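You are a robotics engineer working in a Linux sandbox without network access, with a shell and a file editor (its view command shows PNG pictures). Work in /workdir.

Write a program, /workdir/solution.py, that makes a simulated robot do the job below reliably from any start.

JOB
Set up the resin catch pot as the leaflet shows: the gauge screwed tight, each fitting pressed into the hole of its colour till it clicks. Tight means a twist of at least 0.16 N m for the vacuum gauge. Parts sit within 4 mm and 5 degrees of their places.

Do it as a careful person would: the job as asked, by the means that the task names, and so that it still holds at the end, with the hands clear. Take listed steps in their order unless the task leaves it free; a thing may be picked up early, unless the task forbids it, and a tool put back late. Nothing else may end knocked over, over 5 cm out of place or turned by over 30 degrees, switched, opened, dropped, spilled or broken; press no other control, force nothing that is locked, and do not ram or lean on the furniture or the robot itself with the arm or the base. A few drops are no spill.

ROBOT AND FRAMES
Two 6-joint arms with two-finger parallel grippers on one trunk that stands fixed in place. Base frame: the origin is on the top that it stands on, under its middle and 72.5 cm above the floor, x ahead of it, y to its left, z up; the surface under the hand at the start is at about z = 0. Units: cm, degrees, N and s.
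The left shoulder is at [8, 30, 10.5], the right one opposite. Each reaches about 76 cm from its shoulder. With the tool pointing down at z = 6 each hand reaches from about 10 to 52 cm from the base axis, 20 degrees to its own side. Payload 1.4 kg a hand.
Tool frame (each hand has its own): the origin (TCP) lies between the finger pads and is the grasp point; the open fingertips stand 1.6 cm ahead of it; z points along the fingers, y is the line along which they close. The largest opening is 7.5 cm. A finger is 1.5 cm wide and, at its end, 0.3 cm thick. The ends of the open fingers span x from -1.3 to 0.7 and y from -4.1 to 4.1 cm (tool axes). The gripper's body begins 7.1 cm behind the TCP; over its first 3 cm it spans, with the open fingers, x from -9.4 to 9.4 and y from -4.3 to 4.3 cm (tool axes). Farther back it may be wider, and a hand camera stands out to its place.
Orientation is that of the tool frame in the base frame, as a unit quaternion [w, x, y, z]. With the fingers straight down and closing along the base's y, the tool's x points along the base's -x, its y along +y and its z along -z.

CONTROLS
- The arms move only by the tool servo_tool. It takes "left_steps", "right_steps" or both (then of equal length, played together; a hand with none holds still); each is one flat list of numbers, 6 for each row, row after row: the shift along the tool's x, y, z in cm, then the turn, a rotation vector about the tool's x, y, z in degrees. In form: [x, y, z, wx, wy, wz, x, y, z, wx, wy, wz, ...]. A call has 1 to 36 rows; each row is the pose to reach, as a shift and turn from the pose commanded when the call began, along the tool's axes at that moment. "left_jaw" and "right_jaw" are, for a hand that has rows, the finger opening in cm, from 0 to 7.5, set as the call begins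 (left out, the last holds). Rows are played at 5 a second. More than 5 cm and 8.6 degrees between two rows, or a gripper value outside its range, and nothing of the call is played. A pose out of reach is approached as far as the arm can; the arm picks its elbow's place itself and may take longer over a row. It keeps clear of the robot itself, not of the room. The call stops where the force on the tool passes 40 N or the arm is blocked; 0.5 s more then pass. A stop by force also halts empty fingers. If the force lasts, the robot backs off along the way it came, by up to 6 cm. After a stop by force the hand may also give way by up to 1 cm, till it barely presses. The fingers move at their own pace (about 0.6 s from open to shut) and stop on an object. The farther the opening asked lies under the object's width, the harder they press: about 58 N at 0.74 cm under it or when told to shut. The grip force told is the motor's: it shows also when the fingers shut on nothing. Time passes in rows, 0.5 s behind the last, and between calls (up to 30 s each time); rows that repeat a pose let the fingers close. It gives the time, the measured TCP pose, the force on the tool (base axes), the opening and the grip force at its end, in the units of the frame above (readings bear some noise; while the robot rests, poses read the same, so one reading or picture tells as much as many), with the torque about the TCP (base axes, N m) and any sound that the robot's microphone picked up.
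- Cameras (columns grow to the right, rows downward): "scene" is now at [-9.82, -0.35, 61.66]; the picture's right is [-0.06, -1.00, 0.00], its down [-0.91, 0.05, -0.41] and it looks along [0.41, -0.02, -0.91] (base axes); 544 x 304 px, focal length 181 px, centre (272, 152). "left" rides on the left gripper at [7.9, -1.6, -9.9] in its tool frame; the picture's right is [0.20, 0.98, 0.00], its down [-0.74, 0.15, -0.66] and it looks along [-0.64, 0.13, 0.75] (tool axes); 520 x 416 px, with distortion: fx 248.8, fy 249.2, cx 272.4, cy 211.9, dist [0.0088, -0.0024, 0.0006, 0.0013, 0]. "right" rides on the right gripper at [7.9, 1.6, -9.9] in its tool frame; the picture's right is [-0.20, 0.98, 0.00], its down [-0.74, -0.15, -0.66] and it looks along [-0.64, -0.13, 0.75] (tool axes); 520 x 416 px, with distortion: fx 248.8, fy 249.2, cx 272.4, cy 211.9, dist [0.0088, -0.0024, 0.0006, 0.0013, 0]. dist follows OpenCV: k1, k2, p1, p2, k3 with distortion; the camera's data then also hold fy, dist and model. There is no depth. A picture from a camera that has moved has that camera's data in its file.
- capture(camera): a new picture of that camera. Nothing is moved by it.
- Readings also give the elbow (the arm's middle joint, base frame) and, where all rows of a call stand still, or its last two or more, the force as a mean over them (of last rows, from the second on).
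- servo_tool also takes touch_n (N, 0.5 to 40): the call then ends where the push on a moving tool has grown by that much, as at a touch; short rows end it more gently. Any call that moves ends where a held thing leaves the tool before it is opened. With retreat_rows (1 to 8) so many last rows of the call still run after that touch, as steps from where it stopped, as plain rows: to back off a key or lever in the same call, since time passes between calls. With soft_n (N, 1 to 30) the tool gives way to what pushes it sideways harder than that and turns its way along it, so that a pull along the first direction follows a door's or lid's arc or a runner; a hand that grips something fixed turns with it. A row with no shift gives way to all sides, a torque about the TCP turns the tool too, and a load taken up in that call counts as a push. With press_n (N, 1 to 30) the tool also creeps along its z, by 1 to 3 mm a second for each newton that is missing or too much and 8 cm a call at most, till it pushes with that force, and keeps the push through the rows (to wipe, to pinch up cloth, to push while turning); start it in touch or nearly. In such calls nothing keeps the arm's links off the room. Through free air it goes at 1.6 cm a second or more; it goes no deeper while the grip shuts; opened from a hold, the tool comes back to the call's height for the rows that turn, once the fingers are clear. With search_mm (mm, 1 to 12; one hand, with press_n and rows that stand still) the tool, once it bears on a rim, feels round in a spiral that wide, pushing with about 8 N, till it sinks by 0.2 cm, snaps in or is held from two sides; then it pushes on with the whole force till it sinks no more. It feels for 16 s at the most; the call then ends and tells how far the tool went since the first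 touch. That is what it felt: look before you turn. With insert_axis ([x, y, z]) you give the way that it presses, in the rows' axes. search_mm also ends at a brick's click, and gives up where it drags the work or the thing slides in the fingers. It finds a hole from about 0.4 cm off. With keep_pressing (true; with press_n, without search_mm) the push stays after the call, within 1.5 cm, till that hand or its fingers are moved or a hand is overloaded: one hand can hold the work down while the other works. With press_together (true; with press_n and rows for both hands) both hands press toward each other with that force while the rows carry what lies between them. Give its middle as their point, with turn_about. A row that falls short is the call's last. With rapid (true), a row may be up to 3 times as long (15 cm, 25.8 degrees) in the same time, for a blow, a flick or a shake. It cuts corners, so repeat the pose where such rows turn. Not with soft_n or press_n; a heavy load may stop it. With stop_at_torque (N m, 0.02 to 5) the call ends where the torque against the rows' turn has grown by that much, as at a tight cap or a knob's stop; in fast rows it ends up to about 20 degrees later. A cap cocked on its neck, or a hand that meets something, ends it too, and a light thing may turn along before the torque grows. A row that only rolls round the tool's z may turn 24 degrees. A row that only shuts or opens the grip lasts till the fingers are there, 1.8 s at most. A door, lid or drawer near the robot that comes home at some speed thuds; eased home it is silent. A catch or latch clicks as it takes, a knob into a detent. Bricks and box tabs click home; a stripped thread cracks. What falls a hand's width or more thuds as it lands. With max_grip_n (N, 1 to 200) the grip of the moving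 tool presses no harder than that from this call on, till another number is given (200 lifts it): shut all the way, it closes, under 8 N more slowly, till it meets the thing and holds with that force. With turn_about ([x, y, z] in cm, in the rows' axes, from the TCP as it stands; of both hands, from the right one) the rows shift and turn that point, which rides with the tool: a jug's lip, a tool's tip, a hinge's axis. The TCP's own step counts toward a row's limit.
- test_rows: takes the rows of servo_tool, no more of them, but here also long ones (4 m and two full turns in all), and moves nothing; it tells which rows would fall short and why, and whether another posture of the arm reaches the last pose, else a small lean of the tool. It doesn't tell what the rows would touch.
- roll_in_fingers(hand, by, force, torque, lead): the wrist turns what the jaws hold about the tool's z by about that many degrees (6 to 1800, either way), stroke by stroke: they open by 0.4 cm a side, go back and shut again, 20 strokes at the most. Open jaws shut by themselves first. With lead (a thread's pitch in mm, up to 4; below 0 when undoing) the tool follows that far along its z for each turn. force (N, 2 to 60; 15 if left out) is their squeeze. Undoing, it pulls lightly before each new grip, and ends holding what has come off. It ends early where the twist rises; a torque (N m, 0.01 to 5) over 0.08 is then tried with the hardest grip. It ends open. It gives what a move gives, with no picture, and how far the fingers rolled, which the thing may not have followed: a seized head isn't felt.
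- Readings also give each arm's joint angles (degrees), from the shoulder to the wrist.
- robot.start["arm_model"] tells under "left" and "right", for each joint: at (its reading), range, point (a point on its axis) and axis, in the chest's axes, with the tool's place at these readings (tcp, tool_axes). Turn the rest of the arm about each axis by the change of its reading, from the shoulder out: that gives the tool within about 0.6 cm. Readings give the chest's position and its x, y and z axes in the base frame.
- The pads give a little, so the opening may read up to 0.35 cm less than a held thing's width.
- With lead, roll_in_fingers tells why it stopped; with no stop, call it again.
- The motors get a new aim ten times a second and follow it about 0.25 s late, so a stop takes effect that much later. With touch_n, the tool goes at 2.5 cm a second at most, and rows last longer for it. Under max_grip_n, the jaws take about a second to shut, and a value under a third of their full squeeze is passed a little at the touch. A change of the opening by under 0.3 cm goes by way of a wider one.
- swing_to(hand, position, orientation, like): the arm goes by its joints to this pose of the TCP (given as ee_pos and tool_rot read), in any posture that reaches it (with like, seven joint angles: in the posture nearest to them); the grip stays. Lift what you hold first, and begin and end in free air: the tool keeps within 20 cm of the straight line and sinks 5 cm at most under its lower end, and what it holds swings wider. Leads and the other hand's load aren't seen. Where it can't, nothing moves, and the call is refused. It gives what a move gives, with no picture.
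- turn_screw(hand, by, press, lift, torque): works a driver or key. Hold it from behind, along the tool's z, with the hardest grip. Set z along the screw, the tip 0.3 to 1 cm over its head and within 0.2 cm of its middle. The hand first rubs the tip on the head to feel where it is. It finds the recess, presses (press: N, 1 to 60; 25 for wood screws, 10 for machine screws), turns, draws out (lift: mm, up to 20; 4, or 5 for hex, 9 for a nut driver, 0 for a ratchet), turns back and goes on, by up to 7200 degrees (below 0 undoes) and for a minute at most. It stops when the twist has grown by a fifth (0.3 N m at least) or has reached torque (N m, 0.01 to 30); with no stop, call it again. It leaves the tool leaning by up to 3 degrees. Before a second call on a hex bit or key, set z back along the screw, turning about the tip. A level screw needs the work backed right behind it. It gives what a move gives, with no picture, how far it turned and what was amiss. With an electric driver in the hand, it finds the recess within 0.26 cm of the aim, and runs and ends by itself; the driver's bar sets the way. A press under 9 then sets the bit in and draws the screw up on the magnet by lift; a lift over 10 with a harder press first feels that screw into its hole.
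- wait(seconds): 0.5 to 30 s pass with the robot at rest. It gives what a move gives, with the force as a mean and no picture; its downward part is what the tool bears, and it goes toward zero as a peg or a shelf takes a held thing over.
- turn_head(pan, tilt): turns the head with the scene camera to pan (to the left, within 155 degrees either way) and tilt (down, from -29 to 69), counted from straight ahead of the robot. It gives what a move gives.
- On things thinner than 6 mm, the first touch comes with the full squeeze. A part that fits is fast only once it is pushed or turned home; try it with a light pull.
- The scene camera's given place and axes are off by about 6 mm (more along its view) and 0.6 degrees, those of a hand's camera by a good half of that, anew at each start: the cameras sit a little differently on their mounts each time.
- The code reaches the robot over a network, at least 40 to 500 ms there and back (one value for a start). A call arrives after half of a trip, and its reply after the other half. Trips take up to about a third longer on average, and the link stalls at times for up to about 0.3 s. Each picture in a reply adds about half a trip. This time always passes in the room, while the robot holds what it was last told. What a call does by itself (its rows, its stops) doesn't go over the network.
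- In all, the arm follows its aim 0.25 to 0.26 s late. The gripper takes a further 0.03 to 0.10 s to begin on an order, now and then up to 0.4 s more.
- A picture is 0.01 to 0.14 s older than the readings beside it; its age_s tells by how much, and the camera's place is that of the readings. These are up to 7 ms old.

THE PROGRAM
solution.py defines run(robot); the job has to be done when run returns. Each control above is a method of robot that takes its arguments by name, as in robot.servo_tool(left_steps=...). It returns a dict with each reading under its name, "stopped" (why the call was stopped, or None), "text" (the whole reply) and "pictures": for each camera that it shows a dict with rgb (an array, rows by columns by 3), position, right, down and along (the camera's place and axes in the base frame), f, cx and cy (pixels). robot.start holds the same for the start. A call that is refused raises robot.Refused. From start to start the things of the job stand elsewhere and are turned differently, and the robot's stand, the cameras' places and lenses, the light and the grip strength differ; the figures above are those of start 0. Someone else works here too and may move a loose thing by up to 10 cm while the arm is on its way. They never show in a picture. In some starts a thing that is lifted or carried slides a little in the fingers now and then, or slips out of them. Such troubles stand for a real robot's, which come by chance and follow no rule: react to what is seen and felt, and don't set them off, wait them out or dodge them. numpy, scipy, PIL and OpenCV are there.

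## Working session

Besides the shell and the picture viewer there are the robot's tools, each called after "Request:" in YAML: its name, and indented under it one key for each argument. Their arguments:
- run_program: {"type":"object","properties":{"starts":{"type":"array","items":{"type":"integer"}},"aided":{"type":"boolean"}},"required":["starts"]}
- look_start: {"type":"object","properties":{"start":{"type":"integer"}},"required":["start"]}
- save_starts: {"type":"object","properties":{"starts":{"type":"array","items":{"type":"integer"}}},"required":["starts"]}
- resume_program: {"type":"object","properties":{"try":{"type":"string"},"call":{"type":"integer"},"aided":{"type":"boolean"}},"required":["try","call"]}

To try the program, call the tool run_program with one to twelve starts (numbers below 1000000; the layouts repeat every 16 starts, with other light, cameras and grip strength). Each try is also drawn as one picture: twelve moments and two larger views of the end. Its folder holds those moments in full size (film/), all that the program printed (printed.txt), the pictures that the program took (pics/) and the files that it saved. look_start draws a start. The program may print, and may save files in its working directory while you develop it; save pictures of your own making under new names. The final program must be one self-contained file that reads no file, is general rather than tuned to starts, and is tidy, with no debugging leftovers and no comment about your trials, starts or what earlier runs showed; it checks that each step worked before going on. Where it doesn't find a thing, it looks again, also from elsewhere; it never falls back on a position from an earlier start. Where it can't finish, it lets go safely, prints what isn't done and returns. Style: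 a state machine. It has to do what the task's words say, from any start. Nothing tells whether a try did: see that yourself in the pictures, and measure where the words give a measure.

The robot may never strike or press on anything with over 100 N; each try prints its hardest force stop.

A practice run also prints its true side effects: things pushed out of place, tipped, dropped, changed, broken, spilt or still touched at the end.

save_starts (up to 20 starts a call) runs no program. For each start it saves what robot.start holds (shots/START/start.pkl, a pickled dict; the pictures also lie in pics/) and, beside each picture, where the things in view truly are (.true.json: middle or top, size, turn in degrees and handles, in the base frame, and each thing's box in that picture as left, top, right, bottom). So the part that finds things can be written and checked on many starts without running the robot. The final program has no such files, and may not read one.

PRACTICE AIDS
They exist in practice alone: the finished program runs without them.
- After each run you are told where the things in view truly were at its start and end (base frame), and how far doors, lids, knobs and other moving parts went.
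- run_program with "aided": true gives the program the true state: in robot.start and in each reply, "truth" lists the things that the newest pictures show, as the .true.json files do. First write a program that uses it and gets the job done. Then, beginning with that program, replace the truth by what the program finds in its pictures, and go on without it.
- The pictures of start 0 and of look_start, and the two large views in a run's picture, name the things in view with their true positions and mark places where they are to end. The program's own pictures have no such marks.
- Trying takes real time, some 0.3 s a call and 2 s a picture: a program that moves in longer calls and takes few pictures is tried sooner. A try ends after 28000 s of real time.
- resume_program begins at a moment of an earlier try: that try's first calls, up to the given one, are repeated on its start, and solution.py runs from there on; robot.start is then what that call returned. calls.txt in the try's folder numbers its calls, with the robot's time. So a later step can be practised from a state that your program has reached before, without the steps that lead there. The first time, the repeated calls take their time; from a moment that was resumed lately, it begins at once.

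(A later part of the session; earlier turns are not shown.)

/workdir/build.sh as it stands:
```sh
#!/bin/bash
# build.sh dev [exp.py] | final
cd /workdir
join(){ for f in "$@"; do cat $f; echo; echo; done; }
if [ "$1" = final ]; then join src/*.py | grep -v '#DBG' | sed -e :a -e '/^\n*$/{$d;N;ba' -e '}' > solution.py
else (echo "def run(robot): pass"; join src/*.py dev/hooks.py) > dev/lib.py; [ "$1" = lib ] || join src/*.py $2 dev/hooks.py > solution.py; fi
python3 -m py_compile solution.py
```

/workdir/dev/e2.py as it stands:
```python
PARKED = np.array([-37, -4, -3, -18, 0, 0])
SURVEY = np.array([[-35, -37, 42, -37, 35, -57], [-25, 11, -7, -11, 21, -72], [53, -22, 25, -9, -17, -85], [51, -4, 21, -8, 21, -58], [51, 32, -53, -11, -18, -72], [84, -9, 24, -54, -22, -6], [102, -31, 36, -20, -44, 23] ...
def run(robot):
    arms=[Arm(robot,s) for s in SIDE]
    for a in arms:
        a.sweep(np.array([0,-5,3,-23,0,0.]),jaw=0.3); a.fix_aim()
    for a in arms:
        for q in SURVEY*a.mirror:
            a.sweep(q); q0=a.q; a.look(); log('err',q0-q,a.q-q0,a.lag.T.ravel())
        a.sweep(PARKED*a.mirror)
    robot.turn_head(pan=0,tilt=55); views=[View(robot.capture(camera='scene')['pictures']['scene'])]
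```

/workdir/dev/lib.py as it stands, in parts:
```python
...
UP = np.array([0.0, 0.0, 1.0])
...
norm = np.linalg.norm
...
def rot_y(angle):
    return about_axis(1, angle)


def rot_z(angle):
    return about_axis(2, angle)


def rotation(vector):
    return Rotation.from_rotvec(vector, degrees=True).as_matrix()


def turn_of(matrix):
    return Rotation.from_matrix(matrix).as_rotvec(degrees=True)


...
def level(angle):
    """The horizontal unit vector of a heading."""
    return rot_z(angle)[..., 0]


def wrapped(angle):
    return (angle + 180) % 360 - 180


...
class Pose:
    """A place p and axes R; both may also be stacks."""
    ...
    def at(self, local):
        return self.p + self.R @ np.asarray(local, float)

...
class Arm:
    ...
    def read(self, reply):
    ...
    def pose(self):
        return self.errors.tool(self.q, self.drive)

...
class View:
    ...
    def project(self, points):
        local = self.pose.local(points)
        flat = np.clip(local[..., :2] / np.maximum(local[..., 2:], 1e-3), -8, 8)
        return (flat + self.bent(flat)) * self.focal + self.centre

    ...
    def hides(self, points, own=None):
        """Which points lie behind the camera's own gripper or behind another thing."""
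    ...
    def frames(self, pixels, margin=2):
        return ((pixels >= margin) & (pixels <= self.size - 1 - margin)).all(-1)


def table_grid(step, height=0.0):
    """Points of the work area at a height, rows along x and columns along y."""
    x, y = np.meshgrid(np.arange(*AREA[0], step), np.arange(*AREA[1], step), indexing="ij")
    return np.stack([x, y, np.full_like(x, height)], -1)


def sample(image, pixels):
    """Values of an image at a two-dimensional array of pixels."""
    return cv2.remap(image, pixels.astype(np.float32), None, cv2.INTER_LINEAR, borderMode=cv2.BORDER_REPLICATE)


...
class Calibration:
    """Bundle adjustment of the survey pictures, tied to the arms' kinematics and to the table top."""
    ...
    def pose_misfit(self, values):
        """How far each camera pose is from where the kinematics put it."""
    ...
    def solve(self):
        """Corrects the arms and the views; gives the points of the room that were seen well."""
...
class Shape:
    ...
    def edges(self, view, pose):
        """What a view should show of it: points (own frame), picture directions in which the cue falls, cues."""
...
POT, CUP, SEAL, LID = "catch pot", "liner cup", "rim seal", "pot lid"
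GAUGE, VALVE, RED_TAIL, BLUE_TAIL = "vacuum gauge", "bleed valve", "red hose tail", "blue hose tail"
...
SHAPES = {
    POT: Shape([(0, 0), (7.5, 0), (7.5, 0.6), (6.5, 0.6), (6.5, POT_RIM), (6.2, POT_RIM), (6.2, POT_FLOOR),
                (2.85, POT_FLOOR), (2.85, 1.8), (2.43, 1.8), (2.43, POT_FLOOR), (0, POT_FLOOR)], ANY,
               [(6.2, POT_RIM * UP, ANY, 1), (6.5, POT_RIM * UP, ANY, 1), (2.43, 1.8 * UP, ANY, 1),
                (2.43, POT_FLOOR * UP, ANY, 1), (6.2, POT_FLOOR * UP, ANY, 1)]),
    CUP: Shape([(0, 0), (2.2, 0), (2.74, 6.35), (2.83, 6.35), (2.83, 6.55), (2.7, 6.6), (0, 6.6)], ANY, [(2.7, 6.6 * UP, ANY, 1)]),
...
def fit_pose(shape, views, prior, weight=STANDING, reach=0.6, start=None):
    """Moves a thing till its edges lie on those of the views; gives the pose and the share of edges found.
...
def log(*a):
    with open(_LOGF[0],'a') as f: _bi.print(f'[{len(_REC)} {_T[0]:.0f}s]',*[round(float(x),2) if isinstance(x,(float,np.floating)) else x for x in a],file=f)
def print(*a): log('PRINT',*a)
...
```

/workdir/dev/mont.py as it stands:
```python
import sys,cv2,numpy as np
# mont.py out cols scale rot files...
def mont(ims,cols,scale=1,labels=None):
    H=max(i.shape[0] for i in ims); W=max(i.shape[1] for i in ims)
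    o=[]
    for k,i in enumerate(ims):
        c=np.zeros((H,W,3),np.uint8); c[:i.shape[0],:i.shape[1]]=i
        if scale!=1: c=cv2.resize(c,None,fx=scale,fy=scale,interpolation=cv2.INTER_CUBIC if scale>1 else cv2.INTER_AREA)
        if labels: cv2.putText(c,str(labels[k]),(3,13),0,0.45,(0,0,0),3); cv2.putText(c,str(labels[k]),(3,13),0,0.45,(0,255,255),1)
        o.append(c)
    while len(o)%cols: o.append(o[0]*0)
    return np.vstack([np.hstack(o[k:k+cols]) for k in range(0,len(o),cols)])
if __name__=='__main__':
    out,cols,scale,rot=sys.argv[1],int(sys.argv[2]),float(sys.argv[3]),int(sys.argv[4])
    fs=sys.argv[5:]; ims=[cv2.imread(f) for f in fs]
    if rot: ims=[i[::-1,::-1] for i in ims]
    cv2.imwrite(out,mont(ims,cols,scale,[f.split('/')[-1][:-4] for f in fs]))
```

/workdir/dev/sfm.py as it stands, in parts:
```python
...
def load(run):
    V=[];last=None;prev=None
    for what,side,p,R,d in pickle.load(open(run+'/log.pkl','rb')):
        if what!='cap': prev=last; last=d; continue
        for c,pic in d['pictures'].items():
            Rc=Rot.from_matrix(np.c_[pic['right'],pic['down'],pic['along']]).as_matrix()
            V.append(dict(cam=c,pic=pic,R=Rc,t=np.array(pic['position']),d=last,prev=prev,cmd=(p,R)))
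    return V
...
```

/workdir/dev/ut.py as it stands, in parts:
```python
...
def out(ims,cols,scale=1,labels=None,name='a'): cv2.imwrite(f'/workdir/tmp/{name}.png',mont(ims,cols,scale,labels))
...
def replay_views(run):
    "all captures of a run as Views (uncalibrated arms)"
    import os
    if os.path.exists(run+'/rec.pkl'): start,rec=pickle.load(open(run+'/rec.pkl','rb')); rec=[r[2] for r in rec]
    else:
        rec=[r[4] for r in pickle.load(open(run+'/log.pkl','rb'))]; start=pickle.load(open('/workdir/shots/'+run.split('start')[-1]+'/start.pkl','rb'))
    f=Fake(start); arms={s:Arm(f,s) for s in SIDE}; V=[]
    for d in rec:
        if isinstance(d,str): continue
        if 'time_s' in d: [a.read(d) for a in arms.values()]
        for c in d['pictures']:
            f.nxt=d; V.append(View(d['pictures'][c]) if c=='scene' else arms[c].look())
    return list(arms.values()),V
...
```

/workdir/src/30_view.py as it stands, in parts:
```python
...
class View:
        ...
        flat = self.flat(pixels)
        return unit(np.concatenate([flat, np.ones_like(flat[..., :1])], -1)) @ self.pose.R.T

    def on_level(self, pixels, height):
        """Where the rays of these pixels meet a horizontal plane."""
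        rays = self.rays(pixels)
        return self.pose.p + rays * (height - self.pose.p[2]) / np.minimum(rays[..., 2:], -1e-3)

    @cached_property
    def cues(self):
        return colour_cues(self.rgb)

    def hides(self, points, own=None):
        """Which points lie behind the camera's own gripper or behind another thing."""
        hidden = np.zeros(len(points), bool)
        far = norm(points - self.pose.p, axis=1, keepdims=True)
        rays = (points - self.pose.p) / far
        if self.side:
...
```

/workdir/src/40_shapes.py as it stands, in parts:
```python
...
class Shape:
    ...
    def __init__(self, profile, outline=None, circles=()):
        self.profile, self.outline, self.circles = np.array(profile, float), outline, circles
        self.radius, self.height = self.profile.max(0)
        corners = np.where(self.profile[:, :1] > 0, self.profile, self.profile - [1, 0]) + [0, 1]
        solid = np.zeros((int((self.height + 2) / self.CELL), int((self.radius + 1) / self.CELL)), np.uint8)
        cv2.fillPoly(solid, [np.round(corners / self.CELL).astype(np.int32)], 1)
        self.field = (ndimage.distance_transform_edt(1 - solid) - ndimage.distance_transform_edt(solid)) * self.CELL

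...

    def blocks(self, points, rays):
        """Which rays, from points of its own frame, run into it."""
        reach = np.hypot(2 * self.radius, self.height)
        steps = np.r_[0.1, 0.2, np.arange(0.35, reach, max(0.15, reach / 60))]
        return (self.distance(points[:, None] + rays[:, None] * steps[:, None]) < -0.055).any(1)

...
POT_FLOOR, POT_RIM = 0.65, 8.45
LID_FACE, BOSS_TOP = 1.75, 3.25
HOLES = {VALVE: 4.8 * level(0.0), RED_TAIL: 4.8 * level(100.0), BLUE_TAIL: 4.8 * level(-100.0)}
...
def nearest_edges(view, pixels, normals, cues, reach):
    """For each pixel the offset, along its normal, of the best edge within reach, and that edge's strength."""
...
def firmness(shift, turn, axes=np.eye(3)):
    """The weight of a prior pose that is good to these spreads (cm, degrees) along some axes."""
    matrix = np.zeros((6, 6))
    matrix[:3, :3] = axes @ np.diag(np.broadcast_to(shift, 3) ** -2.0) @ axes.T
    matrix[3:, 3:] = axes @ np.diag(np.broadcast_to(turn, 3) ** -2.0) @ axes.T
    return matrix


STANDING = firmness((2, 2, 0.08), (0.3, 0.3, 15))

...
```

```bash
cd /workdir
mkdir -p cache; cd dev; cat > cal.py <<'E'
from ut import *
lib.log=lambda *a:None
def truth_list(run):
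    start,rec=pickle.load(open(run+'/rec.pkl','rb')); T={}
    for t in rec[-1][2]['truth']: T.setdefault(t['name'],[]).append(t)
    return T
for s in sys.argv[2:]:
    run=f'/workdir/runs/{sys.argv[1]}_start{s}'; arms,V=replay_views(run); t=time.time(); c=Calibration(V,arms); P=c.solve(); T=truth_list(run)
    for a in arms: a.robot=None
    mis=c.pose_misfit(c.values).reshape(-1,6); A=[];B=[];S=[]
    for n in (POT,CUP,SEAL,LID,GAUGE,VALVE):
        t0=T[n][0]
        if t0['tilt']: continue
        p=Pose(np.array(t0['centre'][:2]+[0.]),rot_z(t0['yaw']+90.)); sh=SHAPES[n]
        vs=sorted(V,key=lambda v:-len(sh.edges(v,p)[0])/norm(v.pose.p-p.p)**.5)[:3]
        q,sc=max([fit_pose(sh,vs,p,reach=r) for r in (.8,2)],key=lambda x:x[1])
        if sc>.55: A.append(p.p[0]+1j*p.p[1]); B.append(q.p[0]+1j*q.p[1]); S.append(q.p[2])
    A=np.array(A);B=np.array(B); r=np.vdot(A-A.mean(),B-B.mean()); r/=abs(r); o=B.mean()-r*A.mean()
    print(s,'%.0fs'%(time.time()-t),'table',c.dbg[0],'minobs',c.dbg[3],'mis',mis.std(0),'max %.1f'%abs(mis).max(),'frame %.1f %.1f %.1f'%(o.real,o.imag,np.degrees(np.angle(r))),'res',abs(r*A+o-B),'z',np.array(S))
    for v in V: v.__dict__.pop('cues',None)
    pickle.dump((arms,V,P,T,(r,o)),open(f'/workdir/cache/{s}.pkl','wb'))
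E
export OMP_NUM_THREADS=1 OPENBLAS_NUM_THREADS=1; (python3 cal.py 009 0 1 2 3 5 7 > /tmp/d0 & python3 cal.py 009 9 10 12 13 14 15 > /tmp/d1; wait); cat /tmp/d0 /tmp/d1
```

```text
0 15s table 552 minobs 28 mis [0.38 0.39 0.47 0.49 0.38 0.56] max 1.3 frame -0.1 -0.1 -0.1 res [0.03 0.04 0.04 0.06 0.02 0.03] z [ 0.01  0.1   0.05 -0.03  0.01  0.05]
1 15s table 802 minobs 76 mis [0.45 0.49 0.5  0.7  0.47 0.83] max 1.8 frame -0.1 -0.1 -1.4 res [0.09 0.14 0.08 0.01 0.11 0.21] z [-0.05  0.05  0.1   0.02 -0.01 -0.01]
2 14s table 1139 minobs 136 mis [0.83 0.59 0.59 0.6  0.5  0.95] max 2.5 frame -0.8 0.1 -0.7 res [0.1  0.07 0.09 0.05 0.13 0.28] z [ 0.03  0.08 -0.03  0.    0.01  0.02]
3 14s table 814 minobs 40 mis [0.77 0.5  0.77 0.54 0.63 0.78] max 2.1 frame -1.3 0.4 -0.6 res [0.06 0.06 0.09 0.04 0.04] z [ 0.02  0.03  0.01 -0.07  0.07]
5 15s table 427 minobs 35 mis [0.56 0.57 0.47 0.77 0.46 0.92] max 1.9 frame 0.4 0.3 -1.1 res [0.21 0.07 0.04 0.03 0.09 0.08] z [-0.2   0.04 -0.04 -0.04 -0.01  0.18]
7 14s table 767 minobs 57 mis [0.55 0.62 0.51 0.58 0.42 0.87] max 2.9 frame 0.2 0.0 -0.1 res [0.06 0.04 0.07 0.04 0.03 0.01] z [ 0.03  0.17  0.02 -0.04 -0.01 -0.02]
9 16s table 464 minobs 17 mis [0.67 0.66 0.44 0.64 0.59 0.91] max 2.9 frame 1.2 0.1 -0.0 res [0.08 0.17 0.07 0.12 0.19] z [-0.07  0.05  0.02 -0.04  0.01]
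10 15s table 1114 minobs 123 mis [0.65 0.53 0.76 0.87 0.89 0.9 ] max 2.4 frame -1.1 -0.4 1.8 res [0.07 0.02 0.07] z [ 0.02 -0.02  0.06]
12 14s table 673 minobs 95 mis [0.79 0.67 0.53 0.54 0.43 1.1 ] max 2.5 frame -0.1 0.0 -1.2 res [0.2  0.11 0.06 0.03 0.05] z [-0.19  0.11  0.   -0.02  0.08]
13 14s table 733 minobs 111 mis [0.75 0.59 0.45 0.68 0.71 0.85] max 2.6 frame 1.0 0.2 -1.0 res [0.11 0.09 0.02 0.02 0.14] z [-0.16  0.08  0.03 -0.03  0.1 ]
14 15s table 768 minobs 62 mis [0.49 0.43 0.44 0.68 0.6  0.65] max 1.3 frame -0.7 0.1 -0.4 res [0.03 0.09 0.08 0.07 0.06 0.1 ] z [-0.   -0.01 -0.06  0.01  0.02  0.1 ]
15 14s table 1065 minobs 46 mis [0.4  0.42 0.41 0.41 0.41 0.94] max 2.5 frame -0.0 0.0 0.0 res [0.09 0.08 0.03 0.01 0.05 0.07] z [-0.26  0.1   0.01 -0.03  0.03  0.05]
```

```bash
cd /workdir/dev; cat >> ut.py <<'E'
SETS=[0,1,2,3,5,7,9,10,12,13,14,15]
def load(s):
    arms,V,P,T,(r,o)=pickle.load(open(f'/workdir/cache/{s}.pkl','rb'))
    for L in T.values():
        for t in L:
            z=r*(t['centre'][0]+1j*t['centre'][1])+o; t['c']=np.array([z.real,z.imag,t['centre'][2]]); t['yaw']+=np.degrees(np.angle(r))
    def red(t):
        return np.median([sample(v.rgb,v.project(t['c'])[None,None])[0,0]@[1.,0,-1] for v in V if v.frames(v.project(t['c']))])
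    tl=sorted(T['hose tail'],key=red); T[BLUE_TAIL],T[RED_TAIL]=[tl[0]],[tl[1]]
    return arms,V,P,T
E
cat > t.py <<'E'
from ut import *
ims=[]; C={}
for s in SETS:
    arms,V,P,T=load(s)
    if s in (0,2,3,9,10,13):
        g=table_grid(.19,1.); ims.append(sample(V[-1].rgb,V[-1].project(g))[::-1,::-1,::-1])
    for n,off in [(RED_TAIL,[0,0,-.6]),(BLUE_TAIL,[0,0,-.6]),(VALVE,[0,0,1.2]),(SEAL,[0,6.55,.6]),(CUP,[0,0,0]),(LID,[-4,0,0]),('fittings block',[0,1.7,.9]),(SEAL,[0,0,-.7])]:
        c=T[n][0]['c']+off
        for v in V:
            if v.frames(v.project(c)) and not v.hides(c[None])[0]:
                rgb=sample(v.rgb,v.project(c)[None,None]); h=cv2.cvtColor(rgb.astype(np.float32),cv2.COLOR_RGB2HSV)[0,0]; h[0]=(h[0]+60)%360-60
                C.setdefault((n+str(off),v.side is None),[]).append(h)
for k,x in sorted(C.items()): print(k,len(x),np.percentile(x,[5,50,95],axis=0).T.round(2).tolist())
out(ims,3)
E
python3 t.py
```

```text
('bleed valve[0, 0, 1.2]', False) 92 [[40.1, 45.55, 50.12], [0.56, 0.81, 0.9], [99.65, 196.0, 252.35]]
('bleed valve[0, 0, 1.2]', True) 12 [[40.49, 44.58, 47.4], [0.58, 0.83, 0.94], [112.65, 210.5, 231.75]]
('blue hose tail[0, 0, -0.6]', False) 90 [[217.28, 220.47, 222.75], [0.64, 0.76, 0.82], [72.9, 116.0, 154.0]]
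('blue hose tail[0, 0, -0.6]', True) 12 [[218.27, 220.0, 221.79], [0.7, 0.75, 0.78], [110.0, 135.5, 156.35]]
('fittings block[0, 1.7, 0.9]', False) 99 [[33.4, 36.0, 38.74], [0.41, 0.47, 0.54], [146.0, 177.0, 219.5]]
('fittings block[0, 1.7, 0.9]', True) 12 [[32.0, 35.38, 37.4], [0.44, 0.49, 0.54], [151.1, 172.0, 197.5]]
('liner cup[0, 0, 0]', False) 87 [[36.64, 46.83, 91.2], [0.05, 0.18, 0.31], [58.9, 120.0, 203.5]]
('liner cup[0, 0, 0]', True) 12 [[35.88, 42.36, 53.65], [0.14, 0.19, 0.29], [102.55, 150.5, 182.35]]
('pot lid[-4, 0, 0]', False) 118 [[79.86, 146.49, 186.95], [0.05, 0.08, 0.15], [131.0, 159.0, 219.6]]
('pot lid[-4, 0, 0]', True) 12 [[78.75, 130.29, 185.01], [0.06, 0.08, 0.12], [152.55, 165.5, 180.35]]
('red hose tail[0, 0, -0.6]', False) 95 [[0.0, 2.22, 4.12], [0.57, 0.79, 0.88], [88.4, 130.0, 206.5]]
('red hose tail[0, 0, -0.6]', True) 12 [[0.26, 1.94, 2.87], [0.61, 0.77, 0.81], [117.6, 141.0, 185.15]]
('rim seal[0, 0, -0.7]', False) 90 [[168.0, 207.18, 214.03], [0.04, 0.18, 0.29], [82.45, 145.0, 187.1]]
('rim seal[0, 0, -0.7]', True) 12 [[198.94, 210.0, 216.16], [0.07, 0.14, 0.26], [128.35, 149.0, 159.0]]
('rim seal[0, 6.55, 0.6]', False) 85 [[7.89, 10.33, 34.79], [0.17, 0.72, 0.76], [104.6, 184.0, 230.2]]
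('rim seal[0, 6.55, 0.6]', True) 12 [[7.46, 9.47, 10.53], [0.62, 0.65, 0.7], [168.7, 187.5, 212.7]]
```

View /workdir/tmp/a.png

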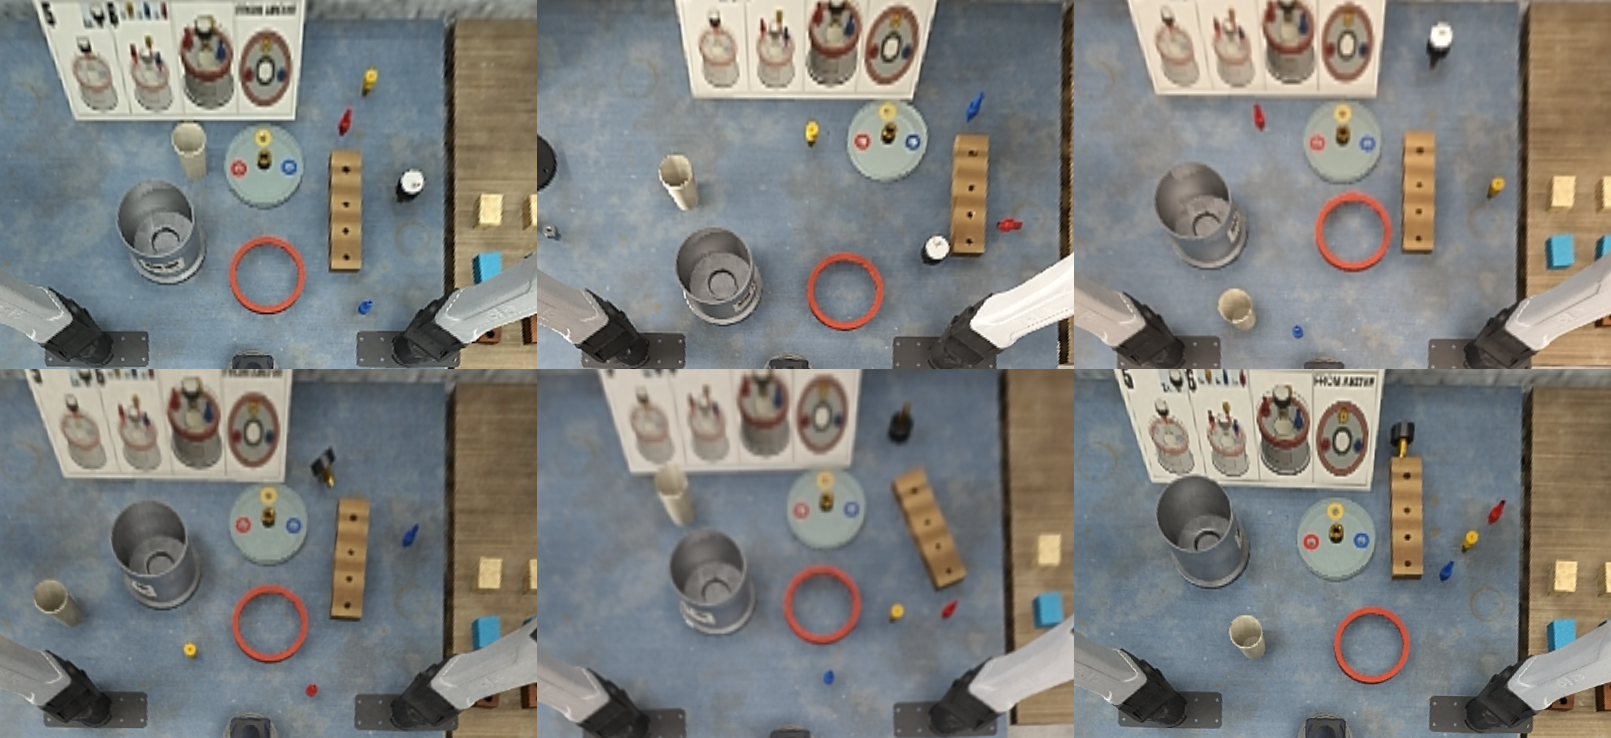

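```bash
cd /workdir && python3 - <<'E'
s=open('src/40_shapes.py').read()
a=s.index('STANDING = firmness')
s=s[:a]+'''def resting(name, pose, shift=2.0):
    """The weight of a prior pose for a thing that can only slide and turn on its support."""
    can_turn = name == LID or abs(pose.R[2, 2]) < 0.9
    return firmness((shift, shift, 0.08), (0.3, 0.3, 25 if can_turn else 0.01))


def fit_pose(shape, views, prior, weight, reach=0.6, start=None):
    """Moves a thing till its edges lie on those of the views; gives the pose and, by view, the share of edges found.

    The first view is the reference: the others may be off by a small shift. The share is NaN where it is not in sight.
    """
    pose, slips, shares = start or prior, np.zeros((len(views), 2)), np.full(len(views), np.nan)
    for stage, part in enumerate((1.0, 1.0, 0.6, 0.4, 0.25, 0.15, 0.0, 0.0)):
        if stage % 3 == 0:
            edges = [shape.edges(view, pose) for view in views]
        size = 6 + 2 * len(views)
        matrix, pull = np.zeros((size, size)), np.zeros(size)
        matrix[:6, :6], pull[:6] = weight, weight @ np.r_[prior.p - pose.p, turn_of(prior.R @ pose.R.T)]
        for index, (view, (points, normals, cues)) in enumerate(zip(views, edges)):
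            scale, own = view.scale(pose.at(shape.middle)), slice(6 + 2 * index, 8 + 2 * index)
            matrix[own, own] = np.eye(2) / (0.4 + 0.07 * scale if index else 0.01) ** 2
            pull[own] = -matrix[own, own] @ slips[index]
            shares[index] = np.nan
            if len(points) < 16:
                continue
            levers = points @ pose.R.T
            pixels = view.project(pose.p + levers)
            by_shift = np.column_stack([(normals * (view.project(pose.p + levers + nudge) - pixels)).sum(1) / 0.01
                                        for nudge in 0.01 * np.eye(3)])
            slope = np.zeros((len(points), size))
            slope[:, :3], slope[:, 3:6], slope[:, own] = by_shift, np.radians(np.cross(levers, by_shift)), normals
            span = max(2.0, np.round(reach * part * scale))
            miss, strength = nearest_edges(view, pixels + slips[index], normals, cues, span)
            trust = min(1.0, scale / 12) * strength / (strength + 0.08) / (1 + (miss / (0.3 * span)) ** 2) / 0.6 ** 2
            matrix += slope.T @ (trust[:, None] * slope)
            pull += slope.T @ (trust * miss)
            shares[index] = np.mean(np.minimum(strength / 0.08, 1) ** 2 / (1 + (miss / (0.6 + 0.03 * scale)) ** 4))
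        step = np.linalg.solve(matrix, pull)
        pose, slips = Pose(pose.p + step[:3], rotation(step[3:6]) @ pose.R), slips + step[6:].reshape(-1, 2)
    return pose, shares
'''
s=s.replace('''        self.radius, self.height = self.profile.max(0)
''','''        self.radius, self.height = self.profile.max(0)
        self.middle = self.height / 2 * UP
''')
s=s.replace('''    def blocks(self''','''    def rest(self, spot, tilt=0.0, yaw=0.0):
        """Its pose when it rests with its middle over a spot, its axis leaning by tilt toward the heading yaw."""
        axes = rot_z(yaw) @ rot_y(tilt)
        return Pose(spot - axes @ self.middle * [1, 1, 0] - (self.profile @ axes[2, ::2]).min() * UP, axes)

    def blocks(self''')
open('src/40_shapes.py','w').write(s)
s=open('src/30_view.py').read()
s=s.replace('''    @cached_property
    def cues(self):''','''    def scale(self, point):
        """Pixels to the centimetre at a point."""
        return self.focal[0] / norm(point - self.pose.p, axis=-1)

    @cached_property
    def tints(self):
        return tint_masks(self.rgb)

    @cached_property
    def cues(self):''')
open('src/30_view.py','w').write(s)
E
cat > src/50_find.py <<'E'
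# ---------------------------------------------------------------- finding things

def tint_masks(rgb):
    """For each colour by which a thing is spotted, how well each pixel shows it (0 to 255)."""
    hue, saturation, value = cv2.split(cv2.cvtColor(cv2.GaussianBlur(rgb.astype(np.float32), (0, 0), 0.6), cv2.COLOR_RGB2HSV))
    light = value / np.percentile(value, 60)

    def rising(values, low, high):
        return np.clip((values - low) / (high - low), 0, 1)

    def hued(middle, spread, least):
        return (rising(np.abs(wrapped(hue - middle)), 1.5 * spread, spread) * rising(saturation, 0.75 * least, least)
                * rising(light, 0.15, 0.3))

    shade = np.log(value + 20)
    masks = {"red": hued(4, 11, 0.55), "blue": hued(221, 9, 0.62), "yellow": hued(47, 7, 0.62),
             "paper": hued(46, 20, 0.11) * rising(saturation, 0.42, 0.33),
             "black or white": rising(light, 0.55, 0.4) + rising(light, 1.15, 1.35) * rising(saturation, 0.16, 0.1),
             "edge": rising(np.hypot(cv2.Sobel(shade, -1, 1, 0), cv2.Sobel(shade, -1, 0, 1)), 0.1, 0.5),
             "bare": (np.maximum(hued(205, 30, 0.01), rising(saturation, 0.1, 0.06)) * rising(saturation, 0.5, 0.4)
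                      * rising(light, 0.4, 0.55))}
    return {name: (255 * mask).astype(np.uint8) for name, mask in masks.items()}


def ring(tint, radius, height, weight):
    """Marks (tint, point of the thing's frame, weight) spread round a circle."""
    count = int(4 + 4 * radius)
    return [(tint, radius * level(360.0 * index / count) + height * UP, weight / count) for index in range(count)]


MARKS = {
    POT: (ring("edge", 6.3, POT_RIM, 1.0) + ring("edge", 2.5, 1.3, 0.4) + ring("edge", 4.8, POT_RIM, -0.6)
          + ring("edge", 8.2, POT_RIM, -0.4) + ring("red", 6.3, POT_RIM, -1.5)),
    LID: [(tint, HOLES[name] + point, 0.4 * weight) for name, colour in ((VALVE, "yellow"), (RED_TAIL, "red"), (BLUE_TAIL, "blue"))
          for tint, point, weight in ring(colour, 1.05, LID_FACE, 1.0) + ring(colour, 2.4, LID_FACE, -1.5)],
    SEAL: ring("red", 6.55, 1.1, 1.0) + ring("red", 4.5, 1.1, -1.0),
    CUP: ring("paper", 1.7, 4.0, 1.0) + ring("paper", 5.0, 4.0, -0.8),
    GAUGE: ring("black or white", 1.2, 3.0, 1.0) + ring("black or white", 4.2, 3.0, -1.2),
    VALVE: ring("yellow", 0.5, 1.8, 1.0) + ring("yellow", 3.0, 1.8, -2.0),
    RED_TAIL: ring("red", 0.5, 1.4, 1.0) + ring("red", 3.3, 1.4, -2.0),
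    BLUE_TAIL: ring("blue", 0.5, 1.4, 1.0) + ring("blue", 3.3, 1.4, -2.0),
}
REST_TILTS = {POT: [0], LID: [0], SEAL: [0], CUP: [0, 84.3, 180], GAUGE: [0, 60, 90, 180], VALVE: [0, 73, 90, 180],
              RED_TAIL: [0, 90, 180], BLUE_TAIL: [0, 90, 180]}


def likely_spots(name, views, floor, step=0.35):
    """The few best (score, spot, yaw) for a thing on a level, by how well the views show its marks."""
    plans = {}
    for tint, height in {(tint, point[2]) for tint, point, _ in MARKS[name]}:
        grid, total, count = table_grid(step, floor + height), 0.0, 1e-3
        for view in views:
            pixels = view.project(grid)
            framed = view.frames(pixels)
            total, count = total + framed * (sample(view.tints[tint], pixels) / 255), count + framed
        plans[tint, height] = cv2.GaussianBlur((total / count).astype(np.float32), (0, 0), 0.7)
    yaws = np.arange(0.0, 360, 10 if name == LID else 360)
    scores = np.array([sum(weight * np.roll(plans[tint, point[2]], np.round(-(rot_z(yaw) @ point)[:2] / step).astype(int), (0, 1))
                           for tint, point, weight in MARKS[name]) for yaw in yaws])
    best, grid = scores.max(0), table_grid(step, floor)
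    peaks = np.argwhere((best == ndimage.maximum_filter(best, 11)) & (best > 0.12))
    return sorted(((best[i, j], grid[i, j], yaws[scores[:, i, j].argmax()]) for i, j in peaks), key=lambda spot: -spot[0])[:10]


def best_views(name, pose, views, count):
    """The views that show a thing largest and most wholly."""
    shape = SHAPES[name]
    points = pose.at(shape.middle) + shape.radius * np.vstack([level(np.arange(0.0, 360, 45)), 0 * UP])
    worth = [view.scale(points[-1]) * np.mean(view.frames(view.project(points), 6) & ~view.hides(points, shape)) ** 2 for view in views]
    return [views[index] for index in np.argsort(worth)[::-1][:count] if worth[index] > 0]


def overall(shares, views, pose):
    """One share for all views, in which the sharper ones count more."""
    weights = np.array([view.scale(pose.p) for view in views]) * ~np.isnan(shares)
    return np.nansum(weights * shares) / (weights.sum() + 1e-6)


def identify(name, spot, yaw, views):
    """Tries each way in which a thing can rest at a spot; gives the best pose and its share of edges."""
    shape, fits = SHAPES[name], []
    for tilt in REST_TILTS[name]:
        for turn in np.arange(0.0, 360, 45) if 0 < tilt < 180 else [yaw]:
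            start = shape.rest(spot, tilt, turn)
            pose, shares = fit_pose(shape, views, start, resting(name, start), 1.0)
            fits.append((pose, overall(shares, views, pose)))
        if fits[0][1] > 0.8 and max(view.scale(spot) for view in views) > 7:
            break
    pose = max(fits, key=lambda fit: fit[1] + 0.04 * (fit[0].R[2, 2] > 0.9))[0]
    pose, shares = fit_pose(shape, views, pose, resting(name, pose), 0.4)
    log("identify", name, pose.at(shape.middle), pose.R[:, 2], shares, np.array([fit[1] for fit in fits]))  #DBG
    return pose, overall(shares, views, pose)
E
./build.sh lib; cd dev; cat > t.py <<'E'
from ut import *
lib.log=lambda *a:None
for s in map(int,sys.argv[1:]):
    arms,V,P,T=load(s); line=''
    for n in MARKS:
        c=T[n][0]['c']; line+=n[-9:].replace(' ','')[:5] if 'tail' not in n else n[:3]
        for vs in (V[-1:],V):
            t=time.time(); S=likely_spots(n,vs,0.); S=[x for x in S if all(norm((x[1]-T[m][0]['c'])[:2])>7.5 for m in (POT,LID,SEAL) if list(MARKS).index(m)<list(MARKS).index(n))]
            d=[norm((x[1]-c)[:2]) for x in S]; ok=[(x[0],e) for x,e in zip(S,d) if e<3]+[(0,9)]; bad=[x[0] for x,e in zip(S,d) if e>=3]+[0]
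            line+=' %2d/%2d(%.1f)'%(min(99,ok[0][0]*100),min(99,bad[0]*100),ok[0][1])
        line+=' |'
    print(s,line,round(time.time()-t,2))
E
export OMP_NUM_THREADS=1 OPENBLAS_NUM_THREADS=1; (python3 t.py 0 1 2 3 5 7 > /tmp/d0 & python3 t.py 9 10 12 13 14 15 > /tmp/d1; wait); cat /tmp/d0 /tmp/d1
```

```text
0 catch 69/68(0.3) 52/31(0.1) |potli  0/26(9.0) 52/22(0.3) |rimse 88/13(0.2) 82/12(0.2) |liner 90/88(2.3) 64/42(0.3) |uumga 82/67(0.4) 64/41(0.3) |eedva 90/27(1.0) 56/18(0.2) |red 91/82(0.7) 72/14(0.1) |blu 92/ 0(0.1) 77/ 0(0.1) | 0.1
1 catch 59/64(0.8) 56/29(0.2) |potli  0/36(9.0) 37/32(0.3) |rimse 92/13(0.3) 91/15(0.3) |liner 98/76(1.1) 67/42(0.6) |uumga 75/70(1.9) 61/38(0.4) |eedva 97/ 0(0.3) 74/30(0.2) |red 88/76(0.7) 75/12(0.1) |blu 88/ 0(0.6) 67/ 0(0.1) | 0.09
2 catch 79/61(0.2) 57/27(0.2) |potli  0/29(9.0) 35/21(0.3) |rimse 94/16(0.3) 88/16(0.1) |liner 89/86(1.3) 64/51(0.5) |uumga 78/76(1.1) 72/43(0.7) |eedva 93/19(0.8) 72/15(0.1) |red 97/88(0.5) 85/14(0.7) |blu 94/ 0(1.1) 83/ 0(0.2) | 0.09
3 catch 72/65(0.3) 55/28(0.0) |potli  0/26(9.0) 44/27(0.3) |rimse 91/14(0.3) 88/16(0.1) |liner 95/77(0.7) 65/47(0.7) |uumga 78/67(2.3) 57/39(1.0) |eedva 94/ 0(0.8) 54/31(0.1) |red 90/82(0.8) 76/ 0(0.0) |blu 53/ 0(0.2) 72/ 0(0.2) | 0.09
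5 catch 65/58(0.2) 59/29(0.3) |potli  0/28(9.0) 35/18(0.2) |rimse 87/13(0.3) 83/13(0.2) |liner 99/82(1.3) 54/46(0.7) |uumga 79/68(1.9) 62/40(0.7) |eedva 97/25(1.0) 67/20(0.0) |red 91/74(0.8) 71/13(0.1) |blu 96/18(0.4) 64/ 0(0.1) | 0.09
7 catch 67/60(0.1) 59/28(0.1) |potli 29/26(0.2) 47/22(0.2) |rimse 93/16(0.1) 88/20(0.3) |liner 89/76(1.3) 52/43(0.6) |uumga 96/76(0.8) 67/39(0.6) |eedva 97/51(0.3) 80/15(0.2) |red 97/86(0.2) 80/15(0.2) |blu 96/ 0(0.7) 75/ 0(0.2) | 0.11
9 catch 76/64(0.2) 55/32(0.2) |potli  0/23(9.0) 43/23(0.1) |rimse 90/16(0.3) 85/19(0.3) |liner 94/77(0.6) 70/41(0.1) |uumga 84/82(1.7) 50/45(1.5) |eedva 95/68(0.5) 75/48(0.2) |red 93/86(0.1) 91/14(0.1) |blu 93/ 0(0.2) 67/ 0(0.4) | 0.1
10 catch 76/66(0.3) 58/29(0.2) |potli  0/25(9.0) 38/24(0.2) |rimse 84/12(0.3) 77/14(0.2) |liner 81/76(0.9) 58/51(0.2) |uumga 99/65(2.2) 47/43(2.4) |eedva 91/ 0(0.5) 64/34(0.1) |red 91/49(0.4) 75/ 0(0.2) |blu 86/ 0(0.2) 90/ 0(0.2) | 0.09
12 catch 52/67(0.3) 50/30(0.2) |potli  0/23(9.0) 35/19(0.3) |rimse 81/ 0(0.1) 91/14(0.1) |liner 98/81(1.2) 25/45(1.1) |uumga 88/65(1.5) 63/40(0.6) |eedva 75/ 0(0.6) 48/ 0(0.3) |red 83/64(0.5) 77/ 0(0.2) |blu 94/ 0(0.4) 72/ 0(0.1) | 0.09
13 catch 68/57(0.3) 61/29(0.2) |potli 38/50(0.2) 52/30(0.2) |rimse 93/14(0.1) 91/14(0.1) |liner 99/73(0.4) 65/41(0.4) |uumga 61/69(0.8) 43/51(0.2) |eedva 98/91(0.7) 69/57(0.4) |red 96/90(0.4) 69/16(0.2) |blu 97/ 0(0.1) 77/ 0(0.1) | 0.09
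14 catch 79/63(0.2) 61/28(0.2) |potli  0/30(9.0) 37/21(0.3) |rimse 95/14(0.0) 82/12(0.0) |liner 87/80(1.7) 51/43(0.8) |uumga 84/63(0.9) 64/40(0.2) |eedva 96/ 0(0.7) 69/16(0.2) |red 99/87(0.6) 72/ 0(0.6) |blu 94/ 0(0.6) 70/ 0(0.2) | 0.08
15 catch 75/66(0.3) 52/29(0.2) |potli  0/29(9.0) 33/21(0.2) |rimse 92/14(0.1) 78/14(0.1) |liner 99/85(0.4) 66/49(0.1) |uumga 86/80(1.4) 62/47(0.7) |eedva 96/ 0(1.1) 57/14(0.1) |red 90/71(0.6) 70/13(0.1) |blu 89/ 0(0.3) 79/ 0(0.1) | 0.1
```

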